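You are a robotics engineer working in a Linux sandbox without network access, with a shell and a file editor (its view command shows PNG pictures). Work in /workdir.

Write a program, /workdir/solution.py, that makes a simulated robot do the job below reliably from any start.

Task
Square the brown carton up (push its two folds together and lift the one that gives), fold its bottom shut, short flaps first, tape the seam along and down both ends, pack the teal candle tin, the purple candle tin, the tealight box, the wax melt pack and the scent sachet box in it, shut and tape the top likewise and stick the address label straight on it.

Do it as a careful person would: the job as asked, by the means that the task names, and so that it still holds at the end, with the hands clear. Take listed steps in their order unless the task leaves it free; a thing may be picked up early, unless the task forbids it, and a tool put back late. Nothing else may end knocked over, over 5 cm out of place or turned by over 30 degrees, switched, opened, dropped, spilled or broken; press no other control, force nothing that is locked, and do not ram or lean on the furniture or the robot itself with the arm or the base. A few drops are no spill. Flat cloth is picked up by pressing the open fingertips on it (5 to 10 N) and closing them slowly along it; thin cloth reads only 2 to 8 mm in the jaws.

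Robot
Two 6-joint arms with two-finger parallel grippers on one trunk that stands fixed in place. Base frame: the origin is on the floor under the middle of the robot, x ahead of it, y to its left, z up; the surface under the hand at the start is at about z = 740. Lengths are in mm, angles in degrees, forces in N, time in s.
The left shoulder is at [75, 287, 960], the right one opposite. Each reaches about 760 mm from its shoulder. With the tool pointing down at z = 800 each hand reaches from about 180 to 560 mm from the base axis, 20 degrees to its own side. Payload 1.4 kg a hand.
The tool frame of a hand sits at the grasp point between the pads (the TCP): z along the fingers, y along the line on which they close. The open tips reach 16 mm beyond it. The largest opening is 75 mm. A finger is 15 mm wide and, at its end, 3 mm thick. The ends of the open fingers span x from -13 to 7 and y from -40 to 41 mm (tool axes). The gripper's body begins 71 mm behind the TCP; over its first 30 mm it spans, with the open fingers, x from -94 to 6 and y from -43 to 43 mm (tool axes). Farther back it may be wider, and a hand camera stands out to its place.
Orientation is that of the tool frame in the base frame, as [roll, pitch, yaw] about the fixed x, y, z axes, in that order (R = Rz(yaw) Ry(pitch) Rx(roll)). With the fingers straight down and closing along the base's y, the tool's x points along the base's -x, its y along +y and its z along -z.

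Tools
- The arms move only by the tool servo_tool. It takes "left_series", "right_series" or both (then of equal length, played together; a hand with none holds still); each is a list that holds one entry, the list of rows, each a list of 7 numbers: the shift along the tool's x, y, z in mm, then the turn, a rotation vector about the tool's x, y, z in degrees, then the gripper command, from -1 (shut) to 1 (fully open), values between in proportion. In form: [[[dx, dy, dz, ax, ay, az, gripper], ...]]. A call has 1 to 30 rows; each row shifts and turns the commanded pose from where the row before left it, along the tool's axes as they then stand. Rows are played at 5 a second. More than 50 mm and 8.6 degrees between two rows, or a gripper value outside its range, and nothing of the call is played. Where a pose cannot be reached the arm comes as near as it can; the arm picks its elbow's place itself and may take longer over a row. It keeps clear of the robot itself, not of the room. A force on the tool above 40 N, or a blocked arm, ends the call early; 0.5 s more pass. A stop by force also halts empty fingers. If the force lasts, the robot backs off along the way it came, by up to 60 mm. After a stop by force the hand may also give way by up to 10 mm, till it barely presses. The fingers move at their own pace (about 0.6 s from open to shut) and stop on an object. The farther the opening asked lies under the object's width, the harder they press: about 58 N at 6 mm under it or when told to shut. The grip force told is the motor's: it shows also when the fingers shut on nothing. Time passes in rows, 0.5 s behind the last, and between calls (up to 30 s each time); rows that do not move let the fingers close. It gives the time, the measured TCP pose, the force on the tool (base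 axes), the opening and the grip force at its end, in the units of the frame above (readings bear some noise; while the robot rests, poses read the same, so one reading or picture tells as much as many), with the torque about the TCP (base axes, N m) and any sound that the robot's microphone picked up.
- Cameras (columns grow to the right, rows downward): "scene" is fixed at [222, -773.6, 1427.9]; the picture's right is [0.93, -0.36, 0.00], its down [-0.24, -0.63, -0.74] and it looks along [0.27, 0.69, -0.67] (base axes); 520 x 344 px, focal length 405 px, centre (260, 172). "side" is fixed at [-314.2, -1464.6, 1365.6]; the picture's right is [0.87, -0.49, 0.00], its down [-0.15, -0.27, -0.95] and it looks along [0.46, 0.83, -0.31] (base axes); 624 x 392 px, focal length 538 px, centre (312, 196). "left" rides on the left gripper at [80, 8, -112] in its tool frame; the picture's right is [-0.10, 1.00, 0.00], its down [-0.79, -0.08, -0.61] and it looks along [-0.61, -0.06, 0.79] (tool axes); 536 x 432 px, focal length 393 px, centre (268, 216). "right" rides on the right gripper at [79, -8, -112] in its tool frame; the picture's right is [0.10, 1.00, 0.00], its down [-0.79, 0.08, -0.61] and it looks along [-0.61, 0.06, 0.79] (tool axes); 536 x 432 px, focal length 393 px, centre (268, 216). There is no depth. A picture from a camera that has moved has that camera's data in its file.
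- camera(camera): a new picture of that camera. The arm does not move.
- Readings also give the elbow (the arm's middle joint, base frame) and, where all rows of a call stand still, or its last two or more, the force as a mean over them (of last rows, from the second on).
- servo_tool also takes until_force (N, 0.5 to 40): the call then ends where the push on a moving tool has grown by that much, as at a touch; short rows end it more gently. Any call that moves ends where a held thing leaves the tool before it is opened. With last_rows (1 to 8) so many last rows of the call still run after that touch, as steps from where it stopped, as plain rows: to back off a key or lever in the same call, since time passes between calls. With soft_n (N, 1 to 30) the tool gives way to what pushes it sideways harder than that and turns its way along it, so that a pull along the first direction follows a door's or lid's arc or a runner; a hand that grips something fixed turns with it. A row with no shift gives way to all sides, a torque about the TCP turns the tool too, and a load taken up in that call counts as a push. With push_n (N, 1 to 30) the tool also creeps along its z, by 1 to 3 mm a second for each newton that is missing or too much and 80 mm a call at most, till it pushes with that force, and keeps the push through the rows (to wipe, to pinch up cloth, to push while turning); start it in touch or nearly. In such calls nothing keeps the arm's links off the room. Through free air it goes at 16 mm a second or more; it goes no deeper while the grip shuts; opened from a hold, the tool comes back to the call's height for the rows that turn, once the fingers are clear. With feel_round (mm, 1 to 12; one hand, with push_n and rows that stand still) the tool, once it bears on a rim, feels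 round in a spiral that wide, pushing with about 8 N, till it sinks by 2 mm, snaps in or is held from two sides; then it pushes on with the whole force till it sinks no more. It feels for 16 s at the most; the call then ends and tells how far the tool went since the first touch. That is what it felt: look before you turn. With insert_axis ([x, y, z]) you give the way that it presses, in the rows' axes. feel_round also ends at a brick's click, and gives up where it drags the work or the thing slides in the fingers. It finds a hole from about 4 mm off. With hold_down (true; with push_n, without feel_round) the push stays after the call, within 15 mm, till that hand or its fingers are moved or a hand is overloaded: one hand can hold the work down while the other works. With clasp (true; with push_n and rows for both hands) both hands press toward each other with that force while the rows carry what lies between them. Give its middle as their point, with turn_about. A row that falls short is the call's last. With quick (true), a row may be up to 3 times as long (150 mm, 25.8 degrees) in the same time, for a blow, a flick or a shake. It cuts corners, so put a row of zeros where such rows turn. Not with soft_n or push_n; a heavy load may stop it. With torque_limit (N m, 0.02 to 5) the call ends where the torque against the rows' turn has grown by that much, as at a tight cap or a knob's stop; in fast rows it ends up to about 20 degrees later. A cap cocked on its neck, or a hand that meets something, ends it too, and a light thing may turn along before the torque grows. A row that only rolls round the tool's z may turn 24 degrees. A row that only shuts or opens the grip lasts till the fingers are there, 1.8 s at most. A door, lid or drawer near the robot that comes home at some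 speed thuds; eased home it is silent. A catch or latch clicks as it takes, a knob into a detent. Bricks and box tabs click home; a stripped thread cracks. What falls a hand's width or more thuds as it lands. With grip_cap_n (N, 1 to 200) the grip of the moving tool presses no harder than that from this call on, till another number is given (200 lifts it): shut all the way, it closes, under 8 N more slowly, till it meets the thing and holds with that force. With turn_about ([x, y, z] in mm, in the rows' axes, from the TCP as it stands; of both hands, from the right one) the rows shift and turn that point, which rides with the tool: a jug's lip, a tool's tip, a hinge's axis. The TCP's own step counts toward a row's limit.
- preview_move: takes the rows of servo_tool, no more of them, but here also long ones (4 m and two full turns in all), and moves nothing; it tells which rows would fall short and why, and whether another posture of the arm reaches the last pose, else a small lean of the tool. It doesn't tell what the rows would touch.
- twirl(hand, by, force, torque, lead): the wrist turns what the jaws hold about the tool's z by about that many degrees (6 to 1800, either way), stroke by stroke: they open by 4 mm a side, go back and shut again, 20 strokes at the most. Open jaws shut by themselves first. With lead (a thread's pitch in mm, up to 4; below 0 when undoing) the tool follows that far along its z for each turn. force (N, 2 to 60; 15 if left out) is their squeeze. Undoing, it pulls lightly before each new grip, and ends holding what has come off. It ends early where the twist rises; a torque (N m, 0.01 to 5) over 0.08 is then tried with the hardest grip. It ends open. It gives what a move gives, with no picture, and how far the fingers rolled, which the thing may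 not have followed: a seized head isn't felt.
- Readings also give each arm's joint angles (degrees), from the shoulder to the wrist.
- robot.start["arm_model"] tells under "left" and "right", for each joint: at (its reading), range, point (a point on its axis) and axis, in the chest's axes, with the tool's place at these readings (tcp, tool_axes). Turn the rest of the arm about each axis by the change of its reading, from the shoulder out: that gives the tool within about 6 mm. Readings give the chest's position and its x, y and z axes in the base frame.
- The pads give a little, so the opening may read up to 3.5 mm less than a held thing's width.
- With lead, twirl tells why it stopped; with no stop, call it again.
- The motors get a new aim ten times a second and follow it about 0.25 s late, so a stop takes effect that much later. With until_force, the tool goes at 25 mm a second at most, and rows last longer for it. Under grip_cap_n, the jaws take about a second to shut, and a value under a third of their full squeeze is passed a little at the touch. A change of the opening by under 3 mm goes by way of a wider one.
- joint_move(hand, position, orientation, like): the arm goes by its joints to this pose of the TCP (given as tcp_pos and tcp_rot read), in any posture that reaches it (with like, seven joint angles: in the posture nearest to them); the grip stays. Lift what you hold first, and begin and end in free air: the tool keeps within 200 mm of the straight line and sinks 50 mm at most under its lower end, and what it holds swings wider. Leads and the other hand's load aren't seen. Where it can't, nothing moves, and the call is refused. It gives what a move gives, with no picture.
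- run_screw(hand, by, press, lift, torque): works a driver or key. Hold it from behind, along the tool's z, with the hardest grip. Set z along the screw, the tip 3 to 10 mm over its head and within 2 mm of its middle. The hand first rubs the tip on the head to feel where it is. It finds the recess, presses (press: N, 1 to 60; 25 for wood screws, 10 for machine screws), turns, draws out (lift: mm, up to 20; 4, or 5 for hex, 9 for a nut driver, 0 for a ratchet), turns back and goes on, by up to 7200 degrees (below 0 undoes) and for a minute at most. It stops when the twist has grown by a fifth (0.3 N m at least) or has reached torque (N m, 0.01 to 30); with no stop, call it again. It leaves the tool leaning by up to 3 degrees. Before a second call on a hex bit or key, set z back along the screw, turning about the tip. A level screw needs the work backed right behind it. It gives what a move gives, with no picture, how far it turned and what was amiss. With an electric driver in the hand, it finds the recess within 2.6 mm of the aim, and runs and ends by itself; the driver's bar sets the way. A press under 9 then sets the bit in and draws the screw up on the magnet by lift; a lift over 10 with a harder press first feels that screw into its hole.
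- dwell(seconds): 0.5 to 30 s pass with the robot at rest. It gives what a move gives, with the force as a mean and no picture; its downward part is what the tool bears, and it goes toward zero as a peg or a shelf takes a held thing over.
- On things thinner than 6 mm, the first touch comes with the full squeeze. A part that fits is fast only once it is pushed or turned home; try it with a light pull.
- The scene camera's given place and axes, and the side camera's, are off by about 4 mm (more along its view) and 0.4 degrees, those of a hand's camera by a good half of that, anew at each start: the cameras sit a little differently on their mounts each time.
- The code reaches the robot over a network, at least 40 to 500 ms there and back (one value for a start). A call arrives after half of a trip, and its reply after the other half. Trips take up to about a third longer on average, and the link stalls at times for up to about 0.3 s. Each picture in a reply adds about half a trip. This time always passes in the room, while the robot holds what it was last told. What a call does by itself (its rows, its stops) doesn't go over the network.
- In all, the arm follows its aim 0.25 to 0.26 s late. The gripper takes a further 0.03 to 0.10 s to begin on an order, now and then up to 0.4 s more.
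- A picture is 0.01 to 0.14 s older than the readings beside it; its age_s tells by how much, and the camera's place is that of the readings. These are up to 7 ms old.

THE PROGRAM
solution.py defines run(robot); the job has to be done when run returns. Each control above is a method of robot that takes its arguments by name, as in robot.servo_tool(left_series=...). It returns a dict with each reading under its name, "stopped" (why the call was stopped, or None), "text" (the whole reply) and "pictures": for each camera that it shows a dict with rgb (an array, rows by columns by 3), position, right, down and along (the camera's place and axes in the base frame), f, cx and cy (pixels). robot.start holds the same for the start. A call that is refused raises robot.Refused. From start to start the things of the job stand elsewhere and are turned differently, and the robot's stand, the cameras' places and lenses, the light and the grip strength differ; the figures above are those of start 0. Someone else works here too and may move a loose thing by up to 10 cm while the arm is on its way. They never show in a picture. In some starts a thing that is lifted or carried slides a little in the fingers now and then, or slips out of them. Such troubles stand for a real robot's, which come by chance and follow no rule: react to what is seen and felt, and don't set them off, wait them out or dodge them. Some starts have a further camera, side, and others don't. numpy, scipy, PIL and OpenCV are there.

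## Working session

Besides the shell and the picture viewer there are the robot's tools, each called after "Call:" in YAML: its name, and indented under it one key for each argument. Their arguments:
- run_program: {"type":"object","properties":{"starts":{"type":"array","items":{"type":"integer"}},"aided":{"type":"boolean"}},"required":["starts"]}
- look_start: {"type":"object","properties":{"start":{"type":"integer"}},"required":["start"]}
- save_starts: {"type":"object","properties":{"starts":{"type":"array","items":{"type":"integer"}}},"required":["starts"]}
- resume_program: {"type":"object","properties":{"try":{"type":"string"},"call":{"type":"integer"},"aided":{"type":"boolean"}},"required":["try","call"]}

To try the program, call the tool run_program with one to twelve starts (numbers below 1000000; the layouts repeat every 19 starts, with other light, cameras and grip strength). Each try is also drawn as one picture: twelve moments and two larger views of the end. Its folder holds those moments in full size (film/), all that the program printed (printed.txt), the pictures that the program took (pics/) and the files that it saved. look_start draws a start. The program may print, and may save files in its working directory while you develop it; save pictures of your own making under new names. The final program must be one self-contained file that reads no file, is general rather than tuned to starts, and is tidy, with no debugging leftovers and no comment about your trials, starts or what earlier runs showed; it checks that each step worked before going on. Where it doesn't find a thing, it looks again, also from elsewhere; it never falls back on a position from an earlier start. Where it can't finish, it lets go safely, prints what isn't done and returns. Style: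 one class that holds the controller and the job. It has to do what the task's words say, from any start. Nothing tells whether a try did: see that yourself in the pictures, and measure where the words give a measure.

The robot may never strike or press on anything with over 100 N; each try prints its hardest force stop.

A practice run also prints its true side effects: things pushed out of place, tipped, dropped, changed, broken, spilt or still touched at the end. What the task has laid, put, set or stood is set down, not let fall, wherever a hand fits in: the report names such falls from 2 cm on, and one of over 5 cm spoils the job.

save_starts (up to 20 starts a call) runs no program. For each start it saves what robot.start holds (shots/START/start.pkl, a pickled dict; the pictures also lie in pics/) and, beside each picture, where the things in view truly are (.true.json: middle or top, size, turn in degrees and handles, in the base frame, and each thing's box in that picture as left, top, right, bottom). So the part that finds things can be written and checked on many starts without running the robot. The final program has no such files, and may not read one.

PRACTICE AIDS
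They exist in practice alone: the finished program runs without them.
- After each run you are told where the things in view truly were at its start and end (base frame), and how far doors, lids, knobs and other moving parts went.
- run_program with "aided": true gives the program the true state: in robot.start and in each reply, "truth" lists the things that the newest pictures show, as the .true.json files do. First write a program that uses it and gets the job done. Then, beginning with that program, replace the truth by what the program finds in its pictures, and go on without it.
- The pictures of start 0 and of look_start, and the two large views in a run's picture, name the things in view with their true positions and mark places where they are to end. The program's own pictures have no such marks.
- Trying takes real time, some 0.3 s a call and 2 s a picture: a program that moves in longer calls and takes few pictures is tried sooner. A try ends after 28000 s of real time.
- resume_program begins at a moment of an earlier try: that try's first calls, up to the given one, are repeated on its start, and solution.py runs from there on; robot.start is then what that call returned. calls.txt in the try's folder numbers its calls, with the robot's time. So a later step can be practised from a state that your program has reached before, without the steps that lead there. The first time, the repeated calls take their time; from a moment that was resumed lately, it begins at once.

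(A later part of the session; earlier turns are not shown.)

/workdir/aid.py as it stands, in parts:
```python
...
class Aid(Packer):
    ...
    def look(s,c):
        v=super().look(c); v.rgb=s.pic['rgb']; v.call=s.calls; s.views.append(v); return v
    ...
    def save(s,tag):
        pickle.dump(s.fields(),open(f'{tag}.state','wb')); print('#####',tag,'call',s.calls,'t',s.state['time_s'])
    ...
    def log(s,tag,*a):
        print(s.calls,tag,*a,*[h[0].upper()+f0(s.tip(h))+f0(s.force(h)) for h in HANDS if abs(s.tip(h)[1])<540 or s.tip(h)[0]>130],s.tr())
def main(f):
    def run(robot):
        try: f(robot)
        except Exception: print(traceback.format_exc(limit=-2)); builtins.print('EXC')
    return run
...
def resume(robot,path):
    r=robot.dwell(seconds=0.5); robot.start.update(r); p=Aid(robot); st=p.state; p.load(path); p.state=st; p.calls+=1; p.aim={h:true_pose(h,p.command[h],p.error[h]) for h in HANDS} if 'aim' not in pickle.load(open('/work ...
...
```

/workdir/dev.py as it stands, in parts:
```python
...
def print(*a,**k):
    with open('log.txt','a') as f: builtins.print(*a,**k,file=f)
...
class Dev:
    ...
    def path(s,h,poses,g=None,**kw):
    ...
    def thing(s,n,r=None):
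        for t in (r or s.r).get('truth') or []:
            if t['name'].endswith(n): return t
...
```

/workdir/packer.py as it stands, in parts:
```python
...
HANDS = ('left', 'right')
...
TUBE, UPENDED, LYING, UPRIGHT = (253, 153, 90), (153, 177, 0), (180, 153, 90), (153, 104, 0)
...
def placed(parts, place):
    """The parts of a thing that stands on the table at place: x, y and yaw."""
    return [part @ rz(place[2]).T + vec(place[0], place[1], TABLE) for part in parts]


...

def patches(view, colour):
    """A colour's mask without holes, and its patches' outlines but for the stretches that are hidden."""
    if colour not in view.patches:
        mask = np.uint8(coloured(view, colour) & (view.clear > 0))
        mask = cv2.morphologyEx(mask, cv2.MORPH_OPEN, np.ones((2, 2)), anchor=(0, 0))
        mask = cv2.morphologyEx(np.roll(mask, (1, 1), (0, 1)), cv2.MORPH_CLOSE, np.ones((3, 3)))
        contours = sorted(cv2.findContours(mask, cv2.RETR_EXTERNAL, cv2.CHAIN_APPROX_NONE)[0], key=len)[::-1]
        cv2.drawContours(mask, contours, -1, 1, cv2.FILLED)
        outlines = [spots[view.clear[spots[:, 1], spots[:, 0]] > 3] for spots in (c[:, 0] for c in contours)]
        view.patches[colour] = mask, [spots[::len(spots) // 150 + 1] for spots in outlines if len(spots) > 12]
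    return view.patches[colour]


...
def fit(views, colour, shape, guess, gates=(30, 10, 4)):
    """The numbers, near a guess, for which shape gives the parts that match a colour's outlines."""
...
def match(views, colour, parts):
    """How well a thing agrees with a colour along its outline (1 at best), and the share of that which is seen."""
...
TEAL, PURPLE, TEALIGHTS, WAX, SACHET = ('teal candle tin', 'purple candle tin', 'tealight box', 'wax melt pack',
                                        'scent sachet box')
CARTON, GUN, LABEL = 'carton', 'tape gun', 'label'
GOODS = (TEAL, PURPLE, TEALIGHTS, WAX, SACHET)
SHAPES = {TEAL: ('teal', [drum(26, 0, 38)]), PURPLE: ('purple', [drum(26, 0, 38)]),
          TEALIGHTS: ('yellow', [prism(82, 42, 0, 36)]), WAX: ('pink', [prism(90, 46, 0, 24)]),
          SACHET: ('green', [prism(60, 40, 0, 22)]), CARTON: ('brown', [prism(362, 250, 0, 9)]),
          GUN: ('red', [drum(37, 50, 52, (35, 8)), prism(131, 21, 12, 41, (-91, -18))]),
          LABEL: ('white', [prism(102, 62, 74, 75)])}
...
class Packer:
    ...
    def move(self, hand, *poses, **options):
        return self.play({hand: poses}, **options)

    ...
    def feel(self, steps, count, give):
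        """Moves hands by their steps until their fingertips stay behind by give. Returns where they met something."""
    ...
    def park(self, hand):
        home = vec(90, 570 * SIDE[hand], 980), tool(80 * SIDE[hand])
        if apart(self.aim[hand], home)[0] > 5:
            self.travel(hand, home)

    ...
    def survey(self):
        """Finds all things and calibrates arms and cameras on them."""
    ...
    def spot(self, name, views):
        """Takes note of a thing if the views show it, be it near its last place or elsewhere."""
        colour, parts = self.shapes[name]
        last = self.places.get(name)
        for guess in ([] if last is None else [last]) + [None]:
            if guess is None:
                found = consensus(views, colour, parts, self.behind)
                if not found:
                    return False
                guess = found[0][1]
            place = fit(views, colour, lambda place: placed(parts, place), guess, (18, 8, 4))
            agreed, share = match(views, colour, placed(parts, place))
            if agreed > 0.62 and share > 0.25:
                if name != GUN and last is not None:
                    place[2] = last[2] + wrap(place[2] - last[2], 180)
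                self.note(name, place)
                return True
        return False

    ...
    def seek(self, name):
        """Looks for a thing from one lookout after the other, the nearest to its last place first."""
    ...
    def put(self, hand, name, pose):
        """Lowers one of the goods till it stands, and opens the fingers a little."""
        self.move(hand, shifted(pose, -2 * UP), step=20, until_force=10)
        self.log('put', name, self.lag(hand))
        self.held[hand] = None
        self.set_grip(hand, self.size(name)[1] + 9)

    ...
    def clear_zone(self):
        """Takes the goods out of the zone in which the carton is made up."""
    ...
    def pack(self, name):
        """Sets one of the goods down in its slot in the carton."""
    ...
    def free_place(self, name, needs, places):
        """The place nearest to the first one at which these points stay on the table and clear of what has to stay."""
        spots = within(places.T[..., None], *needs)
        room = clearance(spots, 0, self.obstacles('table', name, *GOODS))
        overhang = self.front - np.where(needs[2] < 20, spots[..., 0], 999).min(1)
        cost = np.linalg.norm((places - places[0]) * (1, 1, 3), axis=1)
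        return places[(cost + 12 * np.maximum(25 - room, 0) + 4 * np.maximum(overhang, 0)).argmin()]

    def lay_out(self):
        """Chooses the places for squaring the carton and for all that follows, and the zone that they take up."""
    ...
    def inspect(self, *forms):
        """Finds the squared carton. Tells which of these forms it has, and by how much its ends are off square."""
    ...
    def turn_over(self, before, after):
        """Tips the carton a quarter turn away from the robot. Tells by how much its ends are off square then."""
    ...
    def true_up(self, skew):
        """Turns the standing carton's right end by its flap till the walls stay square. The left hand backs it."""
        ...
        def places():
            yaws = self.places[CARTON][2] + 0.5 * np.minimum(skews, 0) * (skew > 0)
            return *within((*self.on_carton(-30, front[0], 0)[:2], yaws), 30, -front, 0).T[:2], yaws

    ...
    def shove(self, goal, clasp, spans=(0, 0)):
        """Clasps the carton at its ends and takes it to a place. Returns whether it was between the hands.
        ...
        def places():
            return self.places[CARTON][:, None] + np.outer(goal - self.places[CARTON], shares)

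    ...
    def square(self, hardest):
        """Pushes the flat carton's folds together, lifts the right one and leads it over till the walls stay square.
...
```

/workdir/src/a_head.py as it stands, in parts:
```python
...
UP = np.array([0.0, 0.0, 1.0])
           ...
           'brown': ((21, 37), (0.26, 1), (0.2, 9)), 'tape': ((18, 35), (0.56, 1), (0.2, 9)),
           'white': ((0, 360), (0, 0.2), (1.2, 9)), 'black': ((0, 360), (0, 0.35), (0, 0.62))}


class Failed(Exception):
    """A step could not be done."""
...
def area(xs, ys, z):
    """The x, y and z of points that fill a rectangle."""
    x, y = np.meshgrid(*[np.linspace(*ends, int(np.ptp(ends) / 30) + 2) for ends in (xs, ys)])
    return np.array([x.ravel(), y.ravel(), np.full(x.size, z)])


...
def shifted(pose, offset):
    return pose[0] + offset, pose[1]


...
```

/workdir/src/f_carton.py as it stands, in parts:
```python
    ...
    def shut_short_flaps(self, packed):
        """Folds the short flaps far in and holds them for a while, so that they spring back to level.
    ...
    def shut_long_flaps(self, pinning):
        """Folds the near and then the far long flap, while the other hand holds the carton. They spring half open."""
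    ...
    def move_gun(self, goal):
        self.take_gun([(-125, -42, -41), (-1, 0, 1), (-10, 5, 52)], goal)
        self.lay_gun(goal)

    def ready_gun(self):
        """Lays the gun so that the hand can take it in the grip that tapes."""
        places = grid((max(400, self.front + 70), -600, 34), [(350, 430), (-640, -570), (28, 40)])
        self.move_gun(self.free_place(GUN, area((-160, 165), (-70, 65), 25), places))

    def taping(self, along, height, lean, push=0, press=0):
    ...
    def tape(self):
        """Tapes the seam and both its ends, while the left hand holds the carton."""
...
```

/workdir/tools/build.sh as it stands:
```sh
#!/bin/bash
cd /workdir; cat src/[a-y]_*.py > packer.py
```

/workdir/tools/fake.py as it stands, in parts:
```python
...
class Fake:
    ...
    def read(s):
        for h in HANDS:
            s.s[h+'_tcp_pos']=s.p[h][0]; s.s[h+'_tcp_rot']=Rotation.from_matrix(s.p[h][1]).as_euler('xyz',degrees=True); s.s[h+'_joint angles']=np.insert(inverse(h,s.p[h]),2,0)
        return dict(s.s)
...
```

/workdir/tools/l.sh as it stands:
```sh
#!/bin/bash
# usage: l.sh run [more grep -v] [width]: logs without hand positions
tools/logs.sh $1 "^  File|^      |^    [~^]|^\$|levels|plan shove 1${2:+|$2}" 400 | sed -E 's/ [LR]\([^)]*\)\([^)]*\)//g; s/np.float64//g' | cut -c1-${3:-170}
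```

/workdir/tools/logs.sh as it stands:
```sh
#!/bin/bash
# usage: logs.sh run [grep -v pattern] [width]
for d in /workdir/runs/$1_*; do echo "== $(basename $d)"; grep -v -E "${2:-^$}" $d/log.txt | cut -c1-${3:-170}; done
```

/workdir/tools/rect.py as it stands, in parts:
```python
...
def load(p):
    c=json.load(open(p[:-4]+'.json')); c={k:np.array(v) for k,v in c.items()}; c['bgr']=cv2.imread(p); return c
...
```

View /workdir/view/a.png

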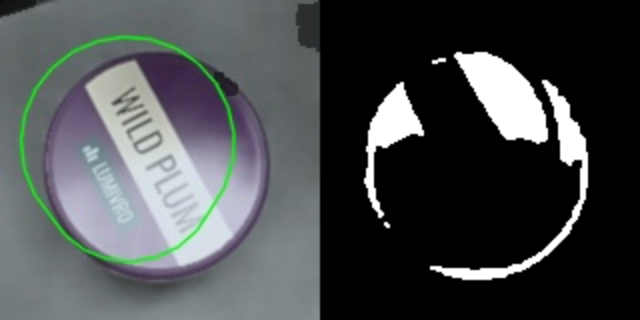

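```bash
cd /workdir && python3 - <<'E'
s=open('src/a_sight.py').read()
s=s.replace('''        contours = sorted(cv2.findContours(mask, cv2.RETR_EXTERNAL, cv2.CHAIN_APPROX_NONE)[0], key=len)[::-1]
        cv2.drawContours(mask, contours, -1, 1, cv2.FILLED)
''','''        if colour in GLOSSY:
            mend(mask)
        contours = contours_of(mask)
        cv2.drawContours(mask, contours, -1, 1, cv2.FILLED)
''').replace('''def patches(view, colour):''','''def contours_of(mask):
    return sorted(cv2.findContours(mask, cv2.RETR_EXTERNAL, cv2.CHAIN_APPROX_NONE)[0], key=len)[::-1]


def mend(mask):
    """Joins the pieces that a label and glare leave of a round thing."""
    pieces = [contour[:, 0] for contour in contours_of(mask)[:12] if len(contour) > 8]
    for piece in pieces:
        centre, radius = cv2.minEnclosingCircle(piece)
        near = [other for other in pieces if np.linalg.norm(other - centre, axis=1).min() < 1.2 * radius
                and len(other) > len(piece) / 8]
        cv2.fillConvexPoly(mask, cv2.convexHull(np.vstack(near + [piece])), 1)


def patches(view, colour):''')
open('src/a_sight.py','w').write(s)
s=open('src/a_head.py').read()
s=s.replace("""(0, 0.62))}
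""","""(0, 0.62))}
GLOSSY = ('teal', 'purple')
""")
open('src/a_head.py','w').write(s)
s=open('src/c_survey.py').read()
s=s.replace('''            agreed, share = match(views, colour, placed(parts, place))
            if agreed > 0.62 and share > 0.25:
''','''            marks = [match([view], colour, placed(parts, place)) for view in views]
            if any(agreed > 0.62 and share > 0.25 for agreed, share in marks):
''')
open('src/c_survey.py','w').write(s)
s=open('src/d_goods.py').read()
s=s.replace('''        self.move(hand, shifted(pose, -2 * UP), step=20, until_force=10)
''','''        if not self.move(hand, shifted(pose, 3 * UP), step=20, until_force=10):
            self.feel({hand: -3 * UP}, 6, 1.5)
''')
open('src/d_goods.py','w').write(s)
E
tools/build.sh; ls runs/*/*.views | head -30; python3 - <<'E'
import sys,glob,pickle; sys.path.insert(0,'/workdir')
import packer; from packer import *
res={}
for f in sorted(glob.glob('runs/*/*.views'))[-14:]:
    views,st=pickle.load(open(f,'rb'))
    for n in (TEAL,PURPLE):
        if n not in st['places']: continue
        c,parts=SHAPES[n]
        for v in views:
            o=[]
            for g in ((),('teal','purple')):
                packer.GLOSSY=g; v.patches={}
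                pl=fit([v],c,lambda p:placed(parts,p),st['places'][n],(18,8,4)); a,sh=match([v],c,placed(parts,pl)); o+=[a,np.linalg.norm(pl[:2]-st['places'][n][:2])]
            if sh>0.8: res.setdefault((n,v.name=='scene'),[]).append(o)
for k,r in res.items(): r=np.array(r); print(k,len(r),'mean',r.mean(0).round(2),'p10 agreed',np.percentile(r[:,[0,2]],10,axis=0).round(2),'p90 err',np.percentile(r[:,[1,3]],90,axis=0).round(1))
E
```

```text
runs/064_start17/v.views
('purple candle tin', True) 1 mean [0.23 2.97 0.33 1.98] p10 agreed [0.23 0.33] p90 err [3. 2.]
```

```bash
cd /workdir && cat > tools/g.sh <<'E'
#!/bin/bash
cd /workdir; tools/l.sh $1 "why|plan carry${2:+|$2}" ${3:-200} | sed -E 's/ (lbf|rbf|kw|lw|rw|fbf|kbf)=[0-9]+//g; s/the force on the tool changed.*/force/'
E
chmod +x tools/g.sh; cat > solution.py <<'E'
import sys; sys.path.insert(0,'/workdir')
from aid import *
@main
def run(robot):
    p=resume(robot,'072_start17/teal'); GOODSLOG[0]=1
    for n in GOODS[1:]:
        p.pack(n); p.save(n.split()[0])
E
ls tools
```

```text
build.sh
cal.py
cal2.py
cal3.py
cal4.py
col.py
crop.py
dry.py
fake.py
fitk.py
flipik.py
g.sh
gunik.py
gunik2.py
guns.py
hull.py
hull2.py
kin0.py
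l.sh
last.sh
lay.py
logs.sh
meet.py
mont.py
pics.py
plans.py
rect.py
slots.py
sv.py
sv2.py
sv3.py
t.py
tab.py
tp.sh
work.py
work2.py
```

Call:
resume_program:
  try: "072_start17"
  call: 392
  aided: true

```text
start 17: the program ran to its end; ended at 929 s after 58 calls; force stops 0; side effects: none; picture: runs/073_start17/film.png
truly, at the start (base frame, mm): brown carton middle [523.0, -275.0, 742.0], turned -90.0 degrees; candle tin middle [574.0, -93.0, 759.0], turned 18.0 degrees; brown carton inside top [478.0, -275.0, 818.0], turned -90.0 degrees; candle tin middle [519.0, 170.0, 759.0], turned 50.0 degrees; tealight box middle [378.0, 59.0, 758.0], turned 87.0 degrees; wax melt pack middle [459.0, -36.0, 752.0], turned -107.0 degrees; scent sachet box middle [629.0, 112.0, 751.0], turned 145.0 degrees; address label middle [666.0, -40.0, 815.0], turned -90.0 degrees; brown carton left bottom flap middle [438.0, -245.0, 748.0], turned to 0.0 degrees (shut 90.0, open 0.0); brown carton front bottom flap middle [434.0, -275.0, 742.0], turned to 0.0 degrees (shut 90.0, open 0.0); brown carton left wall middle [523.0, -245.0, 748.0], turned to 2.0 degrees (shut 90.0, open 0.0); brown carton back bottom flap middle [434.0, -425.0, 751.0], turned to 0.0 degrees (shut 90.0, open 0.0); brown carton left top flap middle [608.0, -245.0, 748.0], turned to 0.0 degrees (shut 90.0, open 0.0); brown carton right bottom flap middle [438.0, -455.0, 744.0], turned to -0.0 degrees (shut 90.0, open 0.0); brown carton back wall middle [523.0, -425.0, 751.0], turned to 178.0 degrees (shut 90.0, open 0.0); brown carton front top flap middle [612.0, -275.0, 742.0], turned to 0.0 degrees (shut 90.0, open 0.0)
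truly, at the end (base frame, mm): brown carton middle [488.0, -140.0, 866.0], turned -61.0 degrees; candle tin middle [407.0, 26.0, 759.0], turned -51.0 degrees; brown carton inside top [555.0, -103.0, 911.0], turned -61.0 degrees; candle tin middle [385.0, 125.0, 759.0], turned 5.0 degrees; tealight box middle [414.0, 167.0, 758.0], turned 159.0 degrees; wax melt pack middle [422.0, 262.0, 752.0], turned -14.0 degrees; scent sachet box middle [629.0, 112.0, 751.0], turned 145.0 degrees; address label middle [666.0, -40.0, 816.0], turned -90.0 degrees
truly, parts that move: brown carton left bottom flap turns from 90 (shut) to 0 (open) degrees: 0 at the start, 0 to 160.8 on the way, 96.7 at the end; brown carton front bottom flap turns from 90 (shut) to 0 (open) degrees: 0 at the start, -4.8 to 90.5 on the way, 89.8 at the end; brown carton left wall turns from 90 (shut) to 0 (open) degrees: 2 at the start, 2 to 135 on the way, 87.4 at the end; brown carton back bottom flap turns from 90 (shut) to 0 (open) degrees: 0 at the start, -13 to 90.4 on the way, 88.7 at the end; brown carton left top flap turns from 90 (shut) to 0 (open) degrees: 0 at the start, 0 to 0 on the way, 0 at the end; brown carton right bottom flap turns from 90 (shut) to 0 (open) degrees: -0 at the start, -0 to 142.6 on the way, 89.7 at the end; brown carton back wall turns from 90 (shut) to 0 (open) degrees: 178 at the start, 45 to 178 on the way, 92.6 at the end; brown carton front top flap turns from 90 (shut) to 0 (open) degrees: 0 at the start, -1.9 to 12.6 on the way, -1 at the end
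EXC
```

```bash
cd /workdir; tools/g.sh 073 | head -12; awk 'NR%40==0' runs/073_start17/calls.txt | head -12; echo; awk 'NR%40==0' runs/072_start17/calls.txt | head -12; python3 -c "
import cv2; i=cv2.imread('runs/073_start17/film.png'); print(i.shape); cv2.imwrite('view/a.png',cv2.resize(i,None,fx=.7,fy=.7,interpolation=cv2.INTER_AREA))"
```

```text
== 073_start17
393 plan stage 1.00 [400.  74. 155.] 0.0s
  !! 394 right row 1 (row 1: the arm would meet the robot's body; short by 27.0 mm and 1.0 degrees) 
398 spot purple candle tin (506 179 12) moved (-2 -0 1) 0.97 0.67 err (-13 9 0)
402 took purple candle tin 52.5
  STOP 406 stopped in row 2 (left hand): force
406 put purple candle tin [0. 0. 0.]
410 spot purple candle tin FAILED
416 spot purple candle tin (440 114 -34) moved (39 40 -5) 0.55 2.00 err (29 47 0)
416 plan stage 1.00 [394.  75. 154.] 0.0s
418 spot purple candle tin FAILED
423 spot purple candle tin (436 113 -40) moved (-4 -1 -6) 0.56 2.00 err (25 46 0)
40 102.2 s servo_tool
80 189.5 s servo_tool
120 240.8 s servo_tool
160 306.4 s servo_tool
200 398.6 s servo_tool
240 471.0 s servo_tool
280 537.3 s servo_tool
320 621.9 s camera
360 730.5 s servo_tool
400 816.9 s servo_tool
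440 908.1 s servo_tool

40 104.2 s servo_tool
80 189.5 s servo_tool
120 241.6 s servo_tool
160 306.4 s servo_tool
200 399.4 s servo_tool
240 471.8 s servo_tool
280 537.3 s servo_tool
320 623.9 s camera
360 732.9 s servo_tool
400 827.0 s servo_tool
440 914.5 s servo_tool
(1000, 1280, 3)
```

View /workdir/view/a.png

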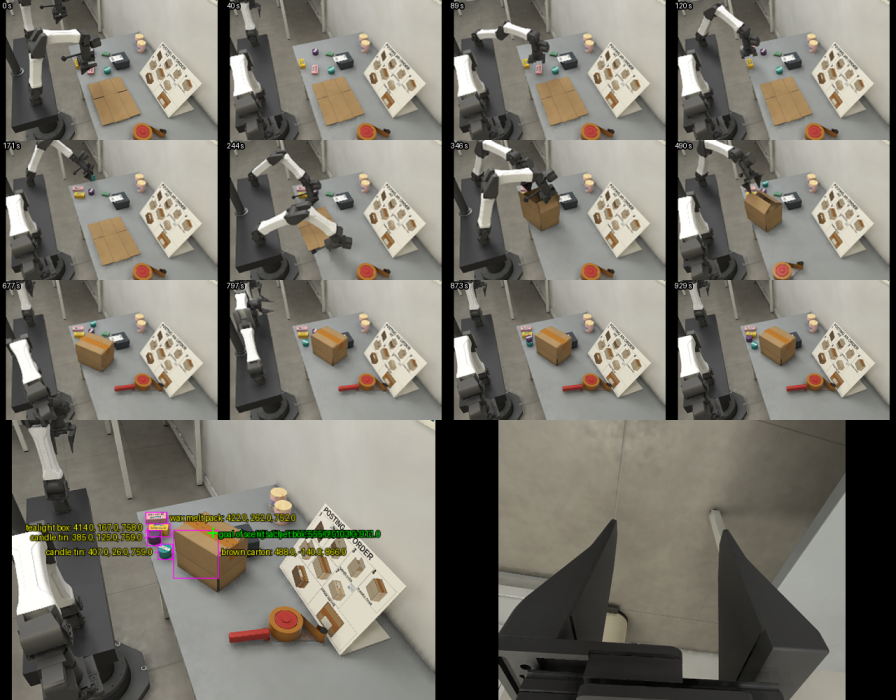

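```bash
cd /workdir && for r in 043_start17 059_start9 062_start17; do echo "--- $r"; cat runs/$r/solution.py; done; tools/l.sh 062 'plan|why' 150 | head -50; cat shots/17/pics/*scene.true.json | python3 -c "
import json,sys
d=json.load(sys.stdin)
for t in (d if isinstance(d,list) else d.get('things',d)):
    if 'label' in t['name'] or 'gun' in t['name']: print(t)"
```

```text
--- 043_start17
import sys; sys.path.insert(0,'/workdir')
from aid import *
@main
def run(robot):
    p=resume(robot,'039_start17/cleared'); VERB[0]=1
    print(p.shove(p.flat,(0,3))); p.save('slid'); VERB[0]=0
    if not p.square(25): return
    p.save('squared'); p.cam('scene'); p.log('end')
    print(p.shove(p.work,(-35,35),(253,153))); p.cam('scene'); p.log('end'); p.save('flip1')
--- 059_start9
import sys; sys.path.insert(0,'/workdir')
from packer import *
import pickle,re
def run(robot):
    p=Packer(robot); rng=np.random.default_rng(0); out=[]
    home={'left':(vec(330,230,1000),tool(-30,15)),'right':(vec(380,-400,1000),tool(0,15))}
    p.grip=dict.fromkeys(HANDS,0.0); p.play({h:[home[h]] for h in HANDS})
    while len(out)<700:
        c=vec(rng.uniform(350,520),rng.uniform(-220,-40),rng.uniform(800,980))
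        g={'left':(c+rng.normal((-30,30,0),45),tool(rng.uniform(-110,30),rng.uniform(0,60),rng.uniform(-50,60))),
           'right':(c+rng.normal((30,-30,0),45),tool(rng.uniform(-40,110),rng.uniform(-10,55),rng.uniform(-45,45)))}
        q={h:inverse(h,g[h]) for h in HANDS}
        if min(slack(q[h]) for h in HANDS)<5: continue
        t=np.linspace(0,1,200)[:,None]; Q={h:inverse(h,home[h])*(1-t)+q[h]*t for h in HANDS}
        H={h:hull(h,Q[h],0) for h in HANDS}; gap=spacing(H['left'],H['right'])
        if gap.min()>-3 or min(clearance(*H[h],p.blocks['robot']).min() for h in HANDS)<15: continue
        a=np.argmax(gap<70); b=np.argmax(gap<-3); ks=np.unique(np.concatenate([np.linspace(0,a,6)[1:],np.linspace(a,b,25)]).astype(int))
        rows={}
        for h in HANDS:
            P=[p.command[h]]+[forward(h,Q[h][k])[0] for k in ks]
            rows[h+'_series']=[[[*(x[1].T@(y[0]-x[0])).tolist(),*Rotation.from_matrix(x[1].T@y[1]).as_rotvec(degrees=True).tolist(),-1.0] for x,y in zip(P,P[1:])]]
        r=robot.preview_move(**rows); out.append(({h:Q[h][ks] for h in HANDS},gap[ks],r['text']))
    pickle.dump(out,open('probe.pkl','wb'))
--- 062_start17
import sys; sys.path.insert(0,'/workdir')
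from aid import *
@main
def run(robot):
    p=resume(robot,'043_start17/squared'); p.work=vec(458,-125,-57.6)
    skew=p.turn_over(TUBE,UPENDED)
    while abs(skew)>8: p.true_up(skew); skew=p.inspect(UPENDED)[1]
    p.save('flip1')
    p.shut_short_flaps(False); p.save('short'); p.shut_long_flaps(None); p.save('shut')
    p.ready_gun(); p.log('ready',p.places[GUN],p.err(GUN)); p.save('ready')
    p.tape(); p.cam('scene'); p.cam('side'); p.save('taped')
== 062_start17
151 spot carton (421 -142 -86) moved (4 -17 -1) 1.00 1.00 err (-7 8 -1)
153 spot carton (421 -142 -86) moved (-0 -0 -0) 1.00 1.00 err (-7 8 -1)
155 pinched 2.6 C(427 -149 743)y-86t2 kbf=-13 kw=92 lw=88 rw=88
158 up C(387 -171 897)y-59t98 kw=93 lw=87 rw=87
159 down C(386 -171 891)y-59t98 kw=93 lw=87 rw=87
167 inspect (153, 177, 0) [ 440.8 -118.5  -64.1    2.3] [0.8 1.  0.4] C(377 -154 866)y-64t90
##### flip1 call 167 t 328.2
170 spot carton (440 -120 -63) moved (-1 -1 1) 1.00 0.72 err (-8 4 1)
186 held 4 C(381 -161 866)y-65t90 kw=93 lbf=161 lw=87 rbf=140 rw=87
188 let go C(381 -161 866)y-65t90 kw=93 lbf=98 lw=87 rbf=86 rw=87
##### short call 188 t 377.8
191 spot carton (445 -126 -65) moved (5 -7 -1) 0.88 0.93 err (-8 5 1)
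204 held 5 C(377 -163 866)y-65t90 fbf=86 ftf=5 kbf=6 kw=93 lbf=98 lw=87 rbf=89 rw=87
206 let go C(372 -165 866)y-64t90 fbf=90 ftf=7 kw=93 lbf=98 lw=87 rbf=90 rw=87
224 held 3 C(373 -166 866)y-62t90 fbf=90 ftf=8 kbf=89 kw=92 lbf=98 lw=88 rbf=92 rw=88
226 let go C(376 -165 866)y-61t90 fbf=53 kbf=53 kw=93 lbf=98 lw=87 rbf=90 rw=87
##### shut call 226 t 441.8
229 spot tape gun (573 -658 12) moved (8 2 -0) 1.00 0.62 err (16 18 2)
232 gun 21.9 C(376 -165 866)y-61t90
241 ready [ 414. -600.   34.] (10 18 3) C(376 -165 866)y-61t90
##### ready call 241 t 473.4
245 spot carton (441 -128 -57) moved (-4 -2 8) 0.63 0.32 err (-4 3 5)
252 spot carton FAILED
252 down C(378 -163 866)y-61t90 fbf=90 kbf=89 kw=93 lbf=98 lw=87 rbf=90 rw=87
254 spot tape gun (413 -601 33) moved (-1 -1 -1) 1.00 0.57 err (9 17 2)
258 gun 22.1 C(378 -163 866)y-61t90 fbf=90 kbf=89 kw=93 lbf=98 lw=87 rbf=90 rw=87
  STOP 260 stopped in row 23 (right hand): the held thing left the tool; the commanded pose is now the measured one
Traceback (most recent call last):
packer.Slipped
{'name': 'address label', 'centre': [666.0, -40.0, 815.0], 'size': [60.0, 100.0, 0.0], 'yaw': -90.0, 'tilt': 0, 'foot_top_z': [814.0, 816.0], 'box': [253, 134, 289, 153]}
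```

```bash
cd /workdir && cat > src/h_job.py <<'E'

    # The job

    def bring(self, goal, clasp):
        """Takes the carton to a place, unless it is there."""
        for _ in range(4):
            for hand in HANDS:
                self.park(hand)
            if not self.spot(CARTON, [self.look('scene')]):
                self.seek(CARTON)
            if (np.abs(self.places[CARTON] - goal) < (22, 22, 5)).all():
                return
            self.shove(goal, clasp)
        raise Failed('the carton could not be brought to its place')

    def prepare(self):
        self.survey()
        self.gun_home = self.places[GUN]
        self.lay_out()
        self.log('layout', self.front, self.flat, self.work, self.places[CARTON], self.places[LABEL], self.places[GUN])

    def square_up(self):
        self.clear_zone()
        for hardest in (25, 31, 31, 37):
            self.bring(self.flat, (0, 3))
            if self.square(hardest):
                return
        raise Failed('the carton does not open')

    def upend(self):
        skew = self.turn_over(TUBE, UPENDED)
        for _ in range(4):
            if abs(skew) < 8:
                return
            self.true_up(skew)
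            skew = self.inspect(UPENDED)[1]
        raise Failed('the carton does not stay square')

    def shut(self, packed):
        self.shut_long_flaps(self.shut_short_flaps(packed))

    def seal(self):
        self.ready_gun()
        self.bring(self.work, (0, 0.55 * self.top))
        self.tape()

    def right_way_up(self):
        self.turn_over((153, 177, 90), LYING)
        self.turn_over(LYING, UPRIGHT)

    def work_through(self, first=0):
        steps = [('survey', self.prepare), ('square', self.square_up), ('upend', self.upend),
                 ('shut', lambda: self.shut(False)), ('tape', self.seal), ('upright', self.right_way_up),
                 *((name.split()[0], lambda name=name: self.pack(name)) for name in GOODS),
                 ('shut2', lambda: self.shut(True)), ('tape2', self.seal)]
        for name, step in steps[first:]:
            step()
            self.save(name)
E
python3 - <<'E'
s=open('/workdir/src/f_carton.py').read()
s=s.replace('''        self.move_gun(self.free_place(GUN, area((-160, 165), (-70, 65), 25), places))
''','''        goal = self.free_place(GUN, area((-160, 165), (-70, 65), 25), places)
        if (np.abs(self.places[GUN] - goal) > (25, 25, 5)).any():
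            self.move_gun(goal)
''')
open('/workdir/src/f_carton.py','w').write(s)
s=open('/workdir/aid.py').read()
s=s.replace("traceback.format_exc(limit=-2)","traceback.format_exc(limit=-5)")
open('/workdir/aid.py','w').write(s)
E
tools/build.sh; cat > solution.py <<'E'
import sys; sys.path.insert(0,'/workdir')
from aid import *
@main
def run(robot):
    p=Aid(robot); GOODSLOG[0]=1
    p.work_through()
E
cat > tools/s.sh <<'E'
#!/bin/bash
# usage: s.sh run [n]: the steps that each start got through, and the last lines of its log
for d in /workdir/runs/$1_*; do echo "== $(basename $d): $(grep '^#####' $d/log.txt | awk '{printf "%s@%s ",$2,$4}')"
grep -v -E '^ +[~^]+$|^$|^    [a-z]|^Traceback' $d/log.txt | sed -E 's/ [LR]\([^)]*\)\([^)]*\)//g; s/np.float64//g; s/^  File .*line ([0-9]+), in/  @/; s/the force on the tool changed.*/force/' | awk '/^  @/{printf "%s",$0; next}{print}' | tail -${2:-4} | cut -c1-${3:-190}; done
E
chmod +x tools/s.sh
```

```text
(no output)
```

Call:
run_program:
  starts: [0,1,3,4,7]
  aided: true

```text
start 0: the program ran to its end; ended at 582 s after 328 calls; force stops 0; side effects: none; picture: runs/074_start0/film.png
truly, at the start (base frame, mm): brown carton middle [471.0, -198.0, 742.0], turned -90.0 degrees; candle tin middle [322.0, 179.0, 759.0], turned 124.0 degrees; brown carton inside top [427.0, -198.0, 818.0], turned -90.0 degrees; candle tin middle [620.0, -54.0, 759.0], turned -35.0 degrees; tealight box middle [451.0, 22.0, 758.0], turned 11.0 degrees; wax melt pack middle [431.0, 267.0, 752.0], turned -58.0 degrees; scent sachet box middle [311.0, -8.0, 751.0], turned -95.0 degrees; address label middle [563.0, 68.0, 815.0], turned -92.0 degrees; brown carton left bottom flap middle [386.0, -168.0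, 748.0], turned to 0.0 degrees (shut 90.0, open 0.0); brown carton front bottom flap middle [382.0, -198.0, 742.0], turned to 0.0 degrees (shut 90.0, open 0.0); brown carton left wall middle [471.0, -168.0, 748.0], turned to 2.0 degrees (shut 90.0, open 0.0); brown carton back bottom flap middle [383.0, -348.0, 751.0], turned to 0.0 degrees (shut 90.0, open 0.0); brown carton right bottom flap middle [387.0, -378.0, 744.0], turned to -0.0 degrees (shut 90.0, open 0.0); brown carton back wall middle [472.0, -348.0, 751.0], turned to 178.0 degrees (shut 90.0, open 0.0); brown carton left top flap middle [556.0, -167.0, 748.0], turned to 0.0 degrees (shut 90.0, open 0.0); brown carton right wall middle [472.0, -378.0, 744.0], turned to 2.0 degrees (shut 90.0, open 0.0)
truly, at the end (base frame, mm): brown carton middle [311.0, -207.0, 866.0], turned -38.0 degrees; candle tin middle [322.0, 179.0, 759.0], turned 124.0 degrees; brown carton inside top [359.0, -147.0, 911.0], turned -38.0 degrees; candle tin middle [620.0, -54.0, 759.0], turned -35.0 degrees; tealight box middle [558.0, 220.0, 758.0], turned 5.0 degrees; wax melt pack middle [431.0, 267.0, 752.0], turned -58.0 degrees; scent sachet box middle [457.0, 147.0, 751.0], turned -27.0 degrees; address label middle [563.0, 68.0, 815.0], turned -92.0 degrees; red tape gun middle [397.0, -607.0, 769.0], turned 34.0 degrees
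truly, parts that move: brown carton left bottom flap turns from 90 (shut) to 0 (open) degrees: 0 at the start, 0 to 159.3 on the way, 96.6 at the end; brown carton front bottom flap turns from 90 (shut) to 0 (open) degrees: 0 at the start, -7.1 to 90.5 on the way, 52.5 at the end; brown carton left wall turns from 90 (shut) to 0 (open) degrees: 2 at the start, 2 to 135 on the way, 87.4 at the end; brown carton back bottom flap turns from 90 (shut) to 0 (open) degrees: 0 at the start, -14.5 to 9.4 on the way, 1.5 at the end; brown carton right bottom flap turns from 90 (shut) to 0 (open) degrees: -0 at the start, -0.1 to 149.3 on the way, 92.3 at the end; brown carton back wall turns from 90 (shut) to 0 (open) degrees: 178 at the start, 45 to 178 on the way, 92.6 at the end; brown carton left top flap turns from 90 (shut) to 0 (open) degrees: 0 at the start, 0 to 0.1 on the way, 0.1 at the end; brown carton right wall turns from 90 (shut) to 0 (open) degrees: 2 at the start, 2 to 135 on the way, 87.4 at the end
EXC

start 1: the program ran to its end; ended at 343 s after 197 calls; force stops 0; side effects: none; picture: runs/074_start1/film.png
truly, at the start (base frame, mm): brown carton middle [377.0, -168.0, 742.0], turned -69.0 degrees; candle tin middle [433.0, 64.0, 759.0], turned -116.0 degrees; brown carton inside top [336.0, -184.0, 818.0], turned -69.0 degrees; candle tin middle [584.0, 137.0, 759.0], turned -112.0 degrees; tealight box middle [344.0, 69.0, 758.0], turned -67.0 degrees; wax melt pack middle [256.0, 222.0, 752.0], turned -105.0 degrees; scent sachet box middle [466.0, 188.0, 751.0], turned -145.0 degrees; address label middle [553.0, -14.0, 815.0], turned -120.0 degrees; brown carton left bottom flap middle [287.0, -170.0, 748.0], turned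 to 0.0 degrees (shut 90.0, open 0.0); brown carton left wall middle [367.0, -140.0, 748.0], turned to 2.0 degrees (shut 90.0, open 0.0); brown carton front bottom flap middle [294.0, -199.0, 742.0], turned to 0.0 degrees (shut 90.0, open 0.0); brown carton left top flap middle [446.0, -110.0, 748.0], turned to 0.0 degrees (shut 90.0, open 0.0); brown carton front top flap middle [461.0, -137.0, 742.0], turned to 0.0 degrees (shut 90.0, open 0.0); brown carton back bottom flap middle [347.0, -340.0, 751.0], turned to 0.0 degrees (shut 90.0, open 0.0); brown carton back wall middle [430.0, -308.0, 751.0], turned to 178.0 degrees (shut 90.0, open 0.0); brown carton right bottom flap middle [362.0, -366.0, 744.0], turned to -0.0 degrees (shut 90.0, open 0.0)
truly, at the end (base frame, mm): brown carton middle [381.0, -145.0, 866.0], turned -54.0 degrees; candle tin middle [433.0, 67.0, 759.0], turned -116.0 degrees; brown carton inside top [443.0, -100.0, 911.0], turned -54.0 degrees; candle tin middle [584.0, 137.0, 759.0], turned -112.0 degrees; tealight box middle [353.0, 170.0, 758.0], turned -21.0 degrees; wax melt pack middle [256.0, 222.0, 752.0], turned -105.0 degrees; scent sachet box middle [466.0, 188.0, 751.0], turned -145.0 degrees; address label middle [553.0, -14.0, 815.0], turned -120.0 degrees
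truly, parts that move: brown carton left bottom flap turns from 90 (shut) to 0 (open) degrees: 0 at the start, 0 to 9.9 on the way, 0.8 at the end; brown carton left wall turns from 90 (shut) to 0 (open) degrees: 2 at the start, 2 to 135 on the way, 45.7 at the end; brown carton front bottom flap turns from 90 (shut) to 0 (open) degrees: 0 at the start, -1.6 to 1.5 on the way, 1.5 at the end; brown carton left top flap turns from 90 (shut) to 0 (open) degrees: 0 at the start, 0 to 2.6 on the way, 0.8 at the end; brown carton front top flap turns from 90 (shut) to 0 (open) degrees: 0 at the start, -0.3 to 1.3 on the way, -0 at the end; brown carton back bottom flap turns from 90 (shut) to 0 (open) degrees: 0 at the start, -14.7 to 0 on the way, -2.2 at the end; brown carton back wall turns from 90 (shut) to 0 (open) degrees: 178 at the start, 45 to 178 on the way, 134.3 at the end; brown carton right bottom flap turns from 90 (shut) to 0 (open) degrees: -0 at the start, -0 to 10.1 on the way, 1.2 at the end
EXC

start 3: the program ran to its end; ended at 158 s after 75 calls; force stops 0; side effects: none; picture: runs/074_start3/film.png
truly, at the start (base frame, mm): brown carton middle [335.0, -197.0, 742.0], turned -103.0 degrees; candle tin middle [203.0, 81.0, 759.0], turned -15.0 degrees; brown carton inside top [292.0, -186.0, 818.0], turned -103.0 degrees; candle tin middle [323.0, 153.0, 759.0], turned 108.0 degrees; tealight box middle [321.0, 30.0, 758.0], turned 119.0 degrees; wax melt pack middle [260.0, 268.0, 752.0], turned -99.0 degrees; scent sachet box middle [470.0, 159.0, 751.0], turned -96.0 degrees; address label middle [408.0, 43.0, 815.0], turned -88.0 degrees; brown carton left bottom flap middle [260.0, -148.0, 748.0], turned to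 0.0 degrees (shut 90.0, open 0.0); brown carton left wall middle [342.0, -167.0, 748.0], turned to 2.0 degrees (shut 90.0, open 0.0); brown carton front bottom flap middle [249.0, -176.0, 742.0], turned to 0.0 degrees (shut 90.0, open 0.0); brown carton left top flap middle [425.0, -187.0, 748.0], turned to 0.0 degrees (shut 90.0, open 0.0); brown carton front top flap middle [422.0, -217.0, 742.0], turned to 0.0 degrees (shut 90.0, open 0.0); brown carton back bottom flap middle [214.0, -322.0, 751.0], turned to 0.0 degrees (shut 90.0, open 0.0); brown carton back wall middle [301.0, -342.0, 751.0], turned to 178.0 degrees (shut 90.0, open 0.0); label feeder middle [441.0, 44.0, 777.0], turned -88.0 degrees
truly, at the end (base frame, mm): brown carton middle [340.0, -181.0, 742.0], turned -65.0 degrees; candle tin middle [203.0, 81.0, 759.0], turned -15.0 degrees; brown carton inside top [299.0, -200.0, 818.0], turned -65.0 degrees; candle tin middle [323.0, 153.0, 759.0], turned 108.0 degrees; tealight box middle [394.0, 259.0, 758.0], turned 133.0 degrees; wax melt pack middle [260.0, 268.0, 752.0], turned -99.0 degrees; scent sachet box middle [470.0, 159.0, 751.0], turned -96.0 degrees; address label middle [408.0, 43.0, 815.0], turned -88.0 degrees; brown carton left wall middle [327.0, -154.0, 748.0], turned to 2.0 degrees (shut 90.0, open 0.0); brown carton left bottom flap middle [250.0, -190.0, 748.0], turned to 0.0 degrees (shut 90.0, open 0.0); brown carton left top flap middle [404.0, -118.0, 748.0], turned to 0.0 degrees (shut 90.0, open 0.0); brown carton front bottom flap middle [259.0, -219.0, 742.0], turned to 0.0 degrees (shut 90.0, open 0.0); label feeder middle [441.0, 44.0, 777.0], turned -88.0 degrees; brown carton back wall middle [403.0, -317.0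, 751.0], turned to 178.0 degrees (shut 90.0, open 0.0); brown carton back bottom flap middle [322.0, -355.0, 751.0], turned to 0.0 degrees (shut 90.0, open 0.0); brown carton back top flap middle [483.0, -280.0, 751.0], turned to 0.0 degrees (shut 90.0, open 0.0)
truly, parts that move: brown carton left bottom flap turns from 90 (shut) to 0 (open) degrees: 0 at the start, 0 to 0 on the way, 0 at the end; brown carton left wall turns from 90 (shut) to 0 (open) degrees: 2 at the start, 2 to 2.1 on the way, 2 at the end; brown carton front bottom flap turns from 90 (shut) to 0 (open) degrees: 0 at the start, 0 to 0 on the way, 0 at the end; brown carton left top flap turns from 90 (shut) to 0 (open) degrees: 0 at the start, 0 to 0 on the way, 0 at the end; brown carton front top flap turns from 90 (shut) to 0 (open) degrees: 0 at the start, 0 to 0 on the way, 0 at the end; brown carton back bottom flap turns from 90 (shut) to 0 (open) degrees: 0 at the start, 0 to 0 on the way, 0 at the end; brown carton back wall turns from 90 (shut) to 0 (open) degrees: 178 at the start, 177.9 to 178 on the way, 178 at the end; brown carton right bottom flap turns from 90 (shut) to 0 (open) degrees: -0 at the start, -0 to -0 on the way, -0 at the end
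EXC

start 4: the program ran to its end; ended at 489 s after 265 calls; force stops 0; side effects: pk carton back bottom is still touched; pk gun is still touched; picture: runs/074_start4/film.png
truly, at the start (base frame, mm): brown carton middle [402.0, -135.0, 742.0], turned -83.0 degrees; candle tin middle [600.0, 313.0, 759.0], turned -75.0 degrees; brown carton inside top [358.0, -140.0, 818.0], turned -83.0 degrees; candle tin middle [682.0, -23.0, 759.0], turned -91.0 degrees; tealight box middle [471.0, 39.0, 758.0], turned -153.0 degrees; wax melt pack middle [498.0, 151.0, 752.0], turned 86.0 degrees; scent sachet box middle [598.0, 215.0, 751.0], turned 3.0 degrees; address label middle [616.0, 110.0, 815.0], turned -90.0 degrees; brown carton left bottom flap middle [314.0, -116.0, 748.0], turned to 0.0 degrees (shut 90.0, open 0.0); brown carton front bottom flap middle [314.0, -146.0, 742.0], turned to 0.0 degrees (shut 90.0, open 0.0); brown carton left wall middle [399.0, -105.0, 748.0], turned to 2.0 degrees (shut 90.0, open 0.0); brown carton left top flap middle [483.0, -94.0, 748.0], turned to 0.0 degrees (shut 90.0, open 0.0); brown carton back bottom flap middle [333.0, -295.0, 751.0], turned to 0.0 degrees (shut 90.0, open 0.0); brown carton front top flap middle [491.0, -124.0, 742.0], turned to 0.0 degrees (shut 90.0, open 0.0); brown carton back wall middle [421.0, -284.0, 751.0], turned to 178.0 degrees (shut 90.0, open 0.0); brown carton right bottom flap middle [341.0, -324.0, 744.0], turned to -0.0 degrees (shut 90.0, open 0.0)
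truly, at the end (base frame, mm): brown carton middle [367.0, -172.0, 866.0], turned -56.0 degrees; candle tin middle [600.0, 313.0, 759.0], turned -75.0 degrees; brown carton inside top [431.0, -128.0, 911.0], turned -56.0 degrees; candle tin middle [682.0, -23.0, 759.0], turned -91.0 degrees; tealight box middle [382.0, 166.0, 758.0], turned 167.0 degrees; wax melt pack middle [499.0, 154.0, 752.0], turned 85.0 degrees; scent sachet box middle [598.0, 215.0, 751.0], turned 3.0 degrees; address label middle [616.0, 110.0, 815.0], turned -90.0 degrees; brown carton back bottom flap middle [466.0, -112.0, 917.0], turned to 90.3 degrees (shut 90.0, open 0.0); red tape gun middle [312.0, 53.0, 1025.0], turned -61.0 degrees; brown carton back wall middle [498.0, -91.0, 866.0], turned to 92.6 degrees (shut 90.0, open 0.0); brown carton left bottom flap middle [392.0, -75.0, 906.0], turned to 100.6 degrees (shut 90.0, open 0.0); brown carton front bottom flap middle [399.0, -150.0, 917.0], turned to 90.3 degrees (shut 90.0, open 0.0); brown carton left wall middle [373.0, -43.0, 866.0], turned to 87.4 degrees (shut 90.0, open 0.0); brown carton right bottom flap middle [472.0, -187.0, 913.0], turned to 90.0 degrees (shut 90.0, open 0.0); brown carton back top flap middle [497.0, -91.0, 778.0], turned to 1.7 degrees (shut 90.0, open 0.0)
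truly, parts that move: brown carton left bottom flap turns from 90 (shut) to 0 (open) degrees: 0 at the start, 0 to 165.8 on the way, 100.6 at the end; brown carton front bottom flap turns from 90 (shut) to 0 (open) degrees: 0 at the start, -1.6 to 90.6 on the way, 90.3 at the end; brown carton left wall turns from 90 (shut) to 0 (open) degrees: 2 at the start, 2 to 135 on the way, 87.4 at the end; brown carton left top flap turns from 90 (shut) to 0 (open) degrees: 0 at the start, 0 to 0 on the way, 0 at the end; brown carton back bottom flap turns from 90 (shut) to 0 (open) degrees: 0 at the start, -14.4 to 90.4 on the way, 90.3 at the end; brown carton front top flap turns from 90 (shut) to 0 (open) degrees: 0 at the start, 0 to 11.1 on the way, 2.2 at the end; brown carton back wall turns from 90 (shut) to 0 (open) degrees: 178 at the start, 45 to 178 on the way, 92.6 at the end; brown carton right bottom flap turns from 90 (shut) to 0 (open) degrees: -0 at the start, -0 to 139.9 on the way, 90 at the end
EXC

start 7: the program ran to its end; ended at 435 s after 215 calls; force stops 2, the hardest at 44 N; side effects: none; picture: runs/074_start7/film.png
truly, at the start (base frame, mm): brown carton middle [504.0, -257.0, 742.0], turned -72.0 degrees; candle tin middle [579.0, 43.0, 759.0], turned 100.0 degrees; brown carton inside top [461.0, -271.0, 818.0], turned -72.0 degrees; candle tin middle [469.0, 71.0, 759.0], turned -118.0 degrees; tealight box middle [492.0, -45.0, 758.0], turned -58.0 degrees; wax melt pack middle [751.0, 139.0, 752.0], turned -56.0 degrees; scent sachet box middle [617.0, 195.0, 751.0], turned -44.0 degrees; address label middle [691.0, -37.0, 815.0], turned -66.0 degrees; brown carton left bottom flap middle [413.0, -255.0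, 748.0], turned to 0.0 degrees (shut 90.0, open 0.0); brown carton front bottom flap middle [419.0, -285.0, 742.0], turned to 0.0 degrees (shut 90.0, open 0.0); brown carton left wall middle [494.0, -228.0, 748.0], turned to 2.0 degrees (shut 90.0, open 0.0); brown carton back bottom flap middle [466.0, -427.0, 751.0], turned to 0.0 degrees (shut 90.0, open 0.0); brown carton left top flap middle [575.0, -202.0, 748.0], turned to 0.0 degrees (shut 90.0, open 0.0); brown carton right bottom flap middle [479.0, -455.0, 744.0], turned to -0.0 degrees (shut 90.0, open 0.0); brown carton back wall middle [551.0, -399.0, 751.0], turned to 178.0 degrees (shut 90.0, open 0.0); brown carton front top flap middle [588.0, -229.0, 742.0], turned to 0.0 degrees (shut 90.0, open 0.0)
truly, at the end (base frame, mm): brown carton middle [450.0, -241.0, 866.0], turned 15.0 degrees; candle tin middle [579.0, 43.0, 759.0], turned 100.0 degrees; brown carton inside top [431.0, -167.0, 911.0], turned 15.0 degrees; candle tin middle [393.0, 165.0, 759.0], turned -104.0 degrees; tealight box middle [493.0, 196.0, 758.0], turned 6.0 degrees; wax melt pack middle [751.0, 139.0, 752.0], turned -56.0 degrees; scent sachet box middle [617.0, 195.0, 751.0], turned -44.0 degrees; address label middle [691.0, -37.0, 815.0], turned -66.0 degrees
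truly, parts that move: brown carton left bottom flap turns from 90 (shut) to 0 (open) degrees: 0 at the start, 0 to 4.9 on the way, 0.3 at the end; brown carton front bottom flap turns from 90 (shut) to 0 (open) degrees: 0 at the start, -1.4 to 1.3 on the way, -0.2 at the end; brown carton left wall turns from 90 (shut) to 0 (open) degrees: 2 at the start, 2 to 135 on the way, 46.8 at the end; brown carton back bottom flap turns from 90 (shut) to 0 (open) degrees: 0 at the start, -13.2 to 0.3 on the way, 0.3 at the end; brown carton left top flap turns from 90 (shut) to 0 (open) degrees: 0 at the start, 0 to 0.7 on the way, 0.4 at the end; brown carton right bottom flap turns from 90 (shut) to 0 (open) degrees: -0 at the start, -0 to 7 on the way, 0.6 at the end; brown carton back wall turns from 90 (shut) to 0 (open) degrees: 178 at the start, 45 to 178 on the way, 133.2 at the end; brown carton front top flap turns from 90 (shut) to 0 (open) degrees: 0 at the start, 0 to 1.4 on the way, 0.6 at the end
EXC
```

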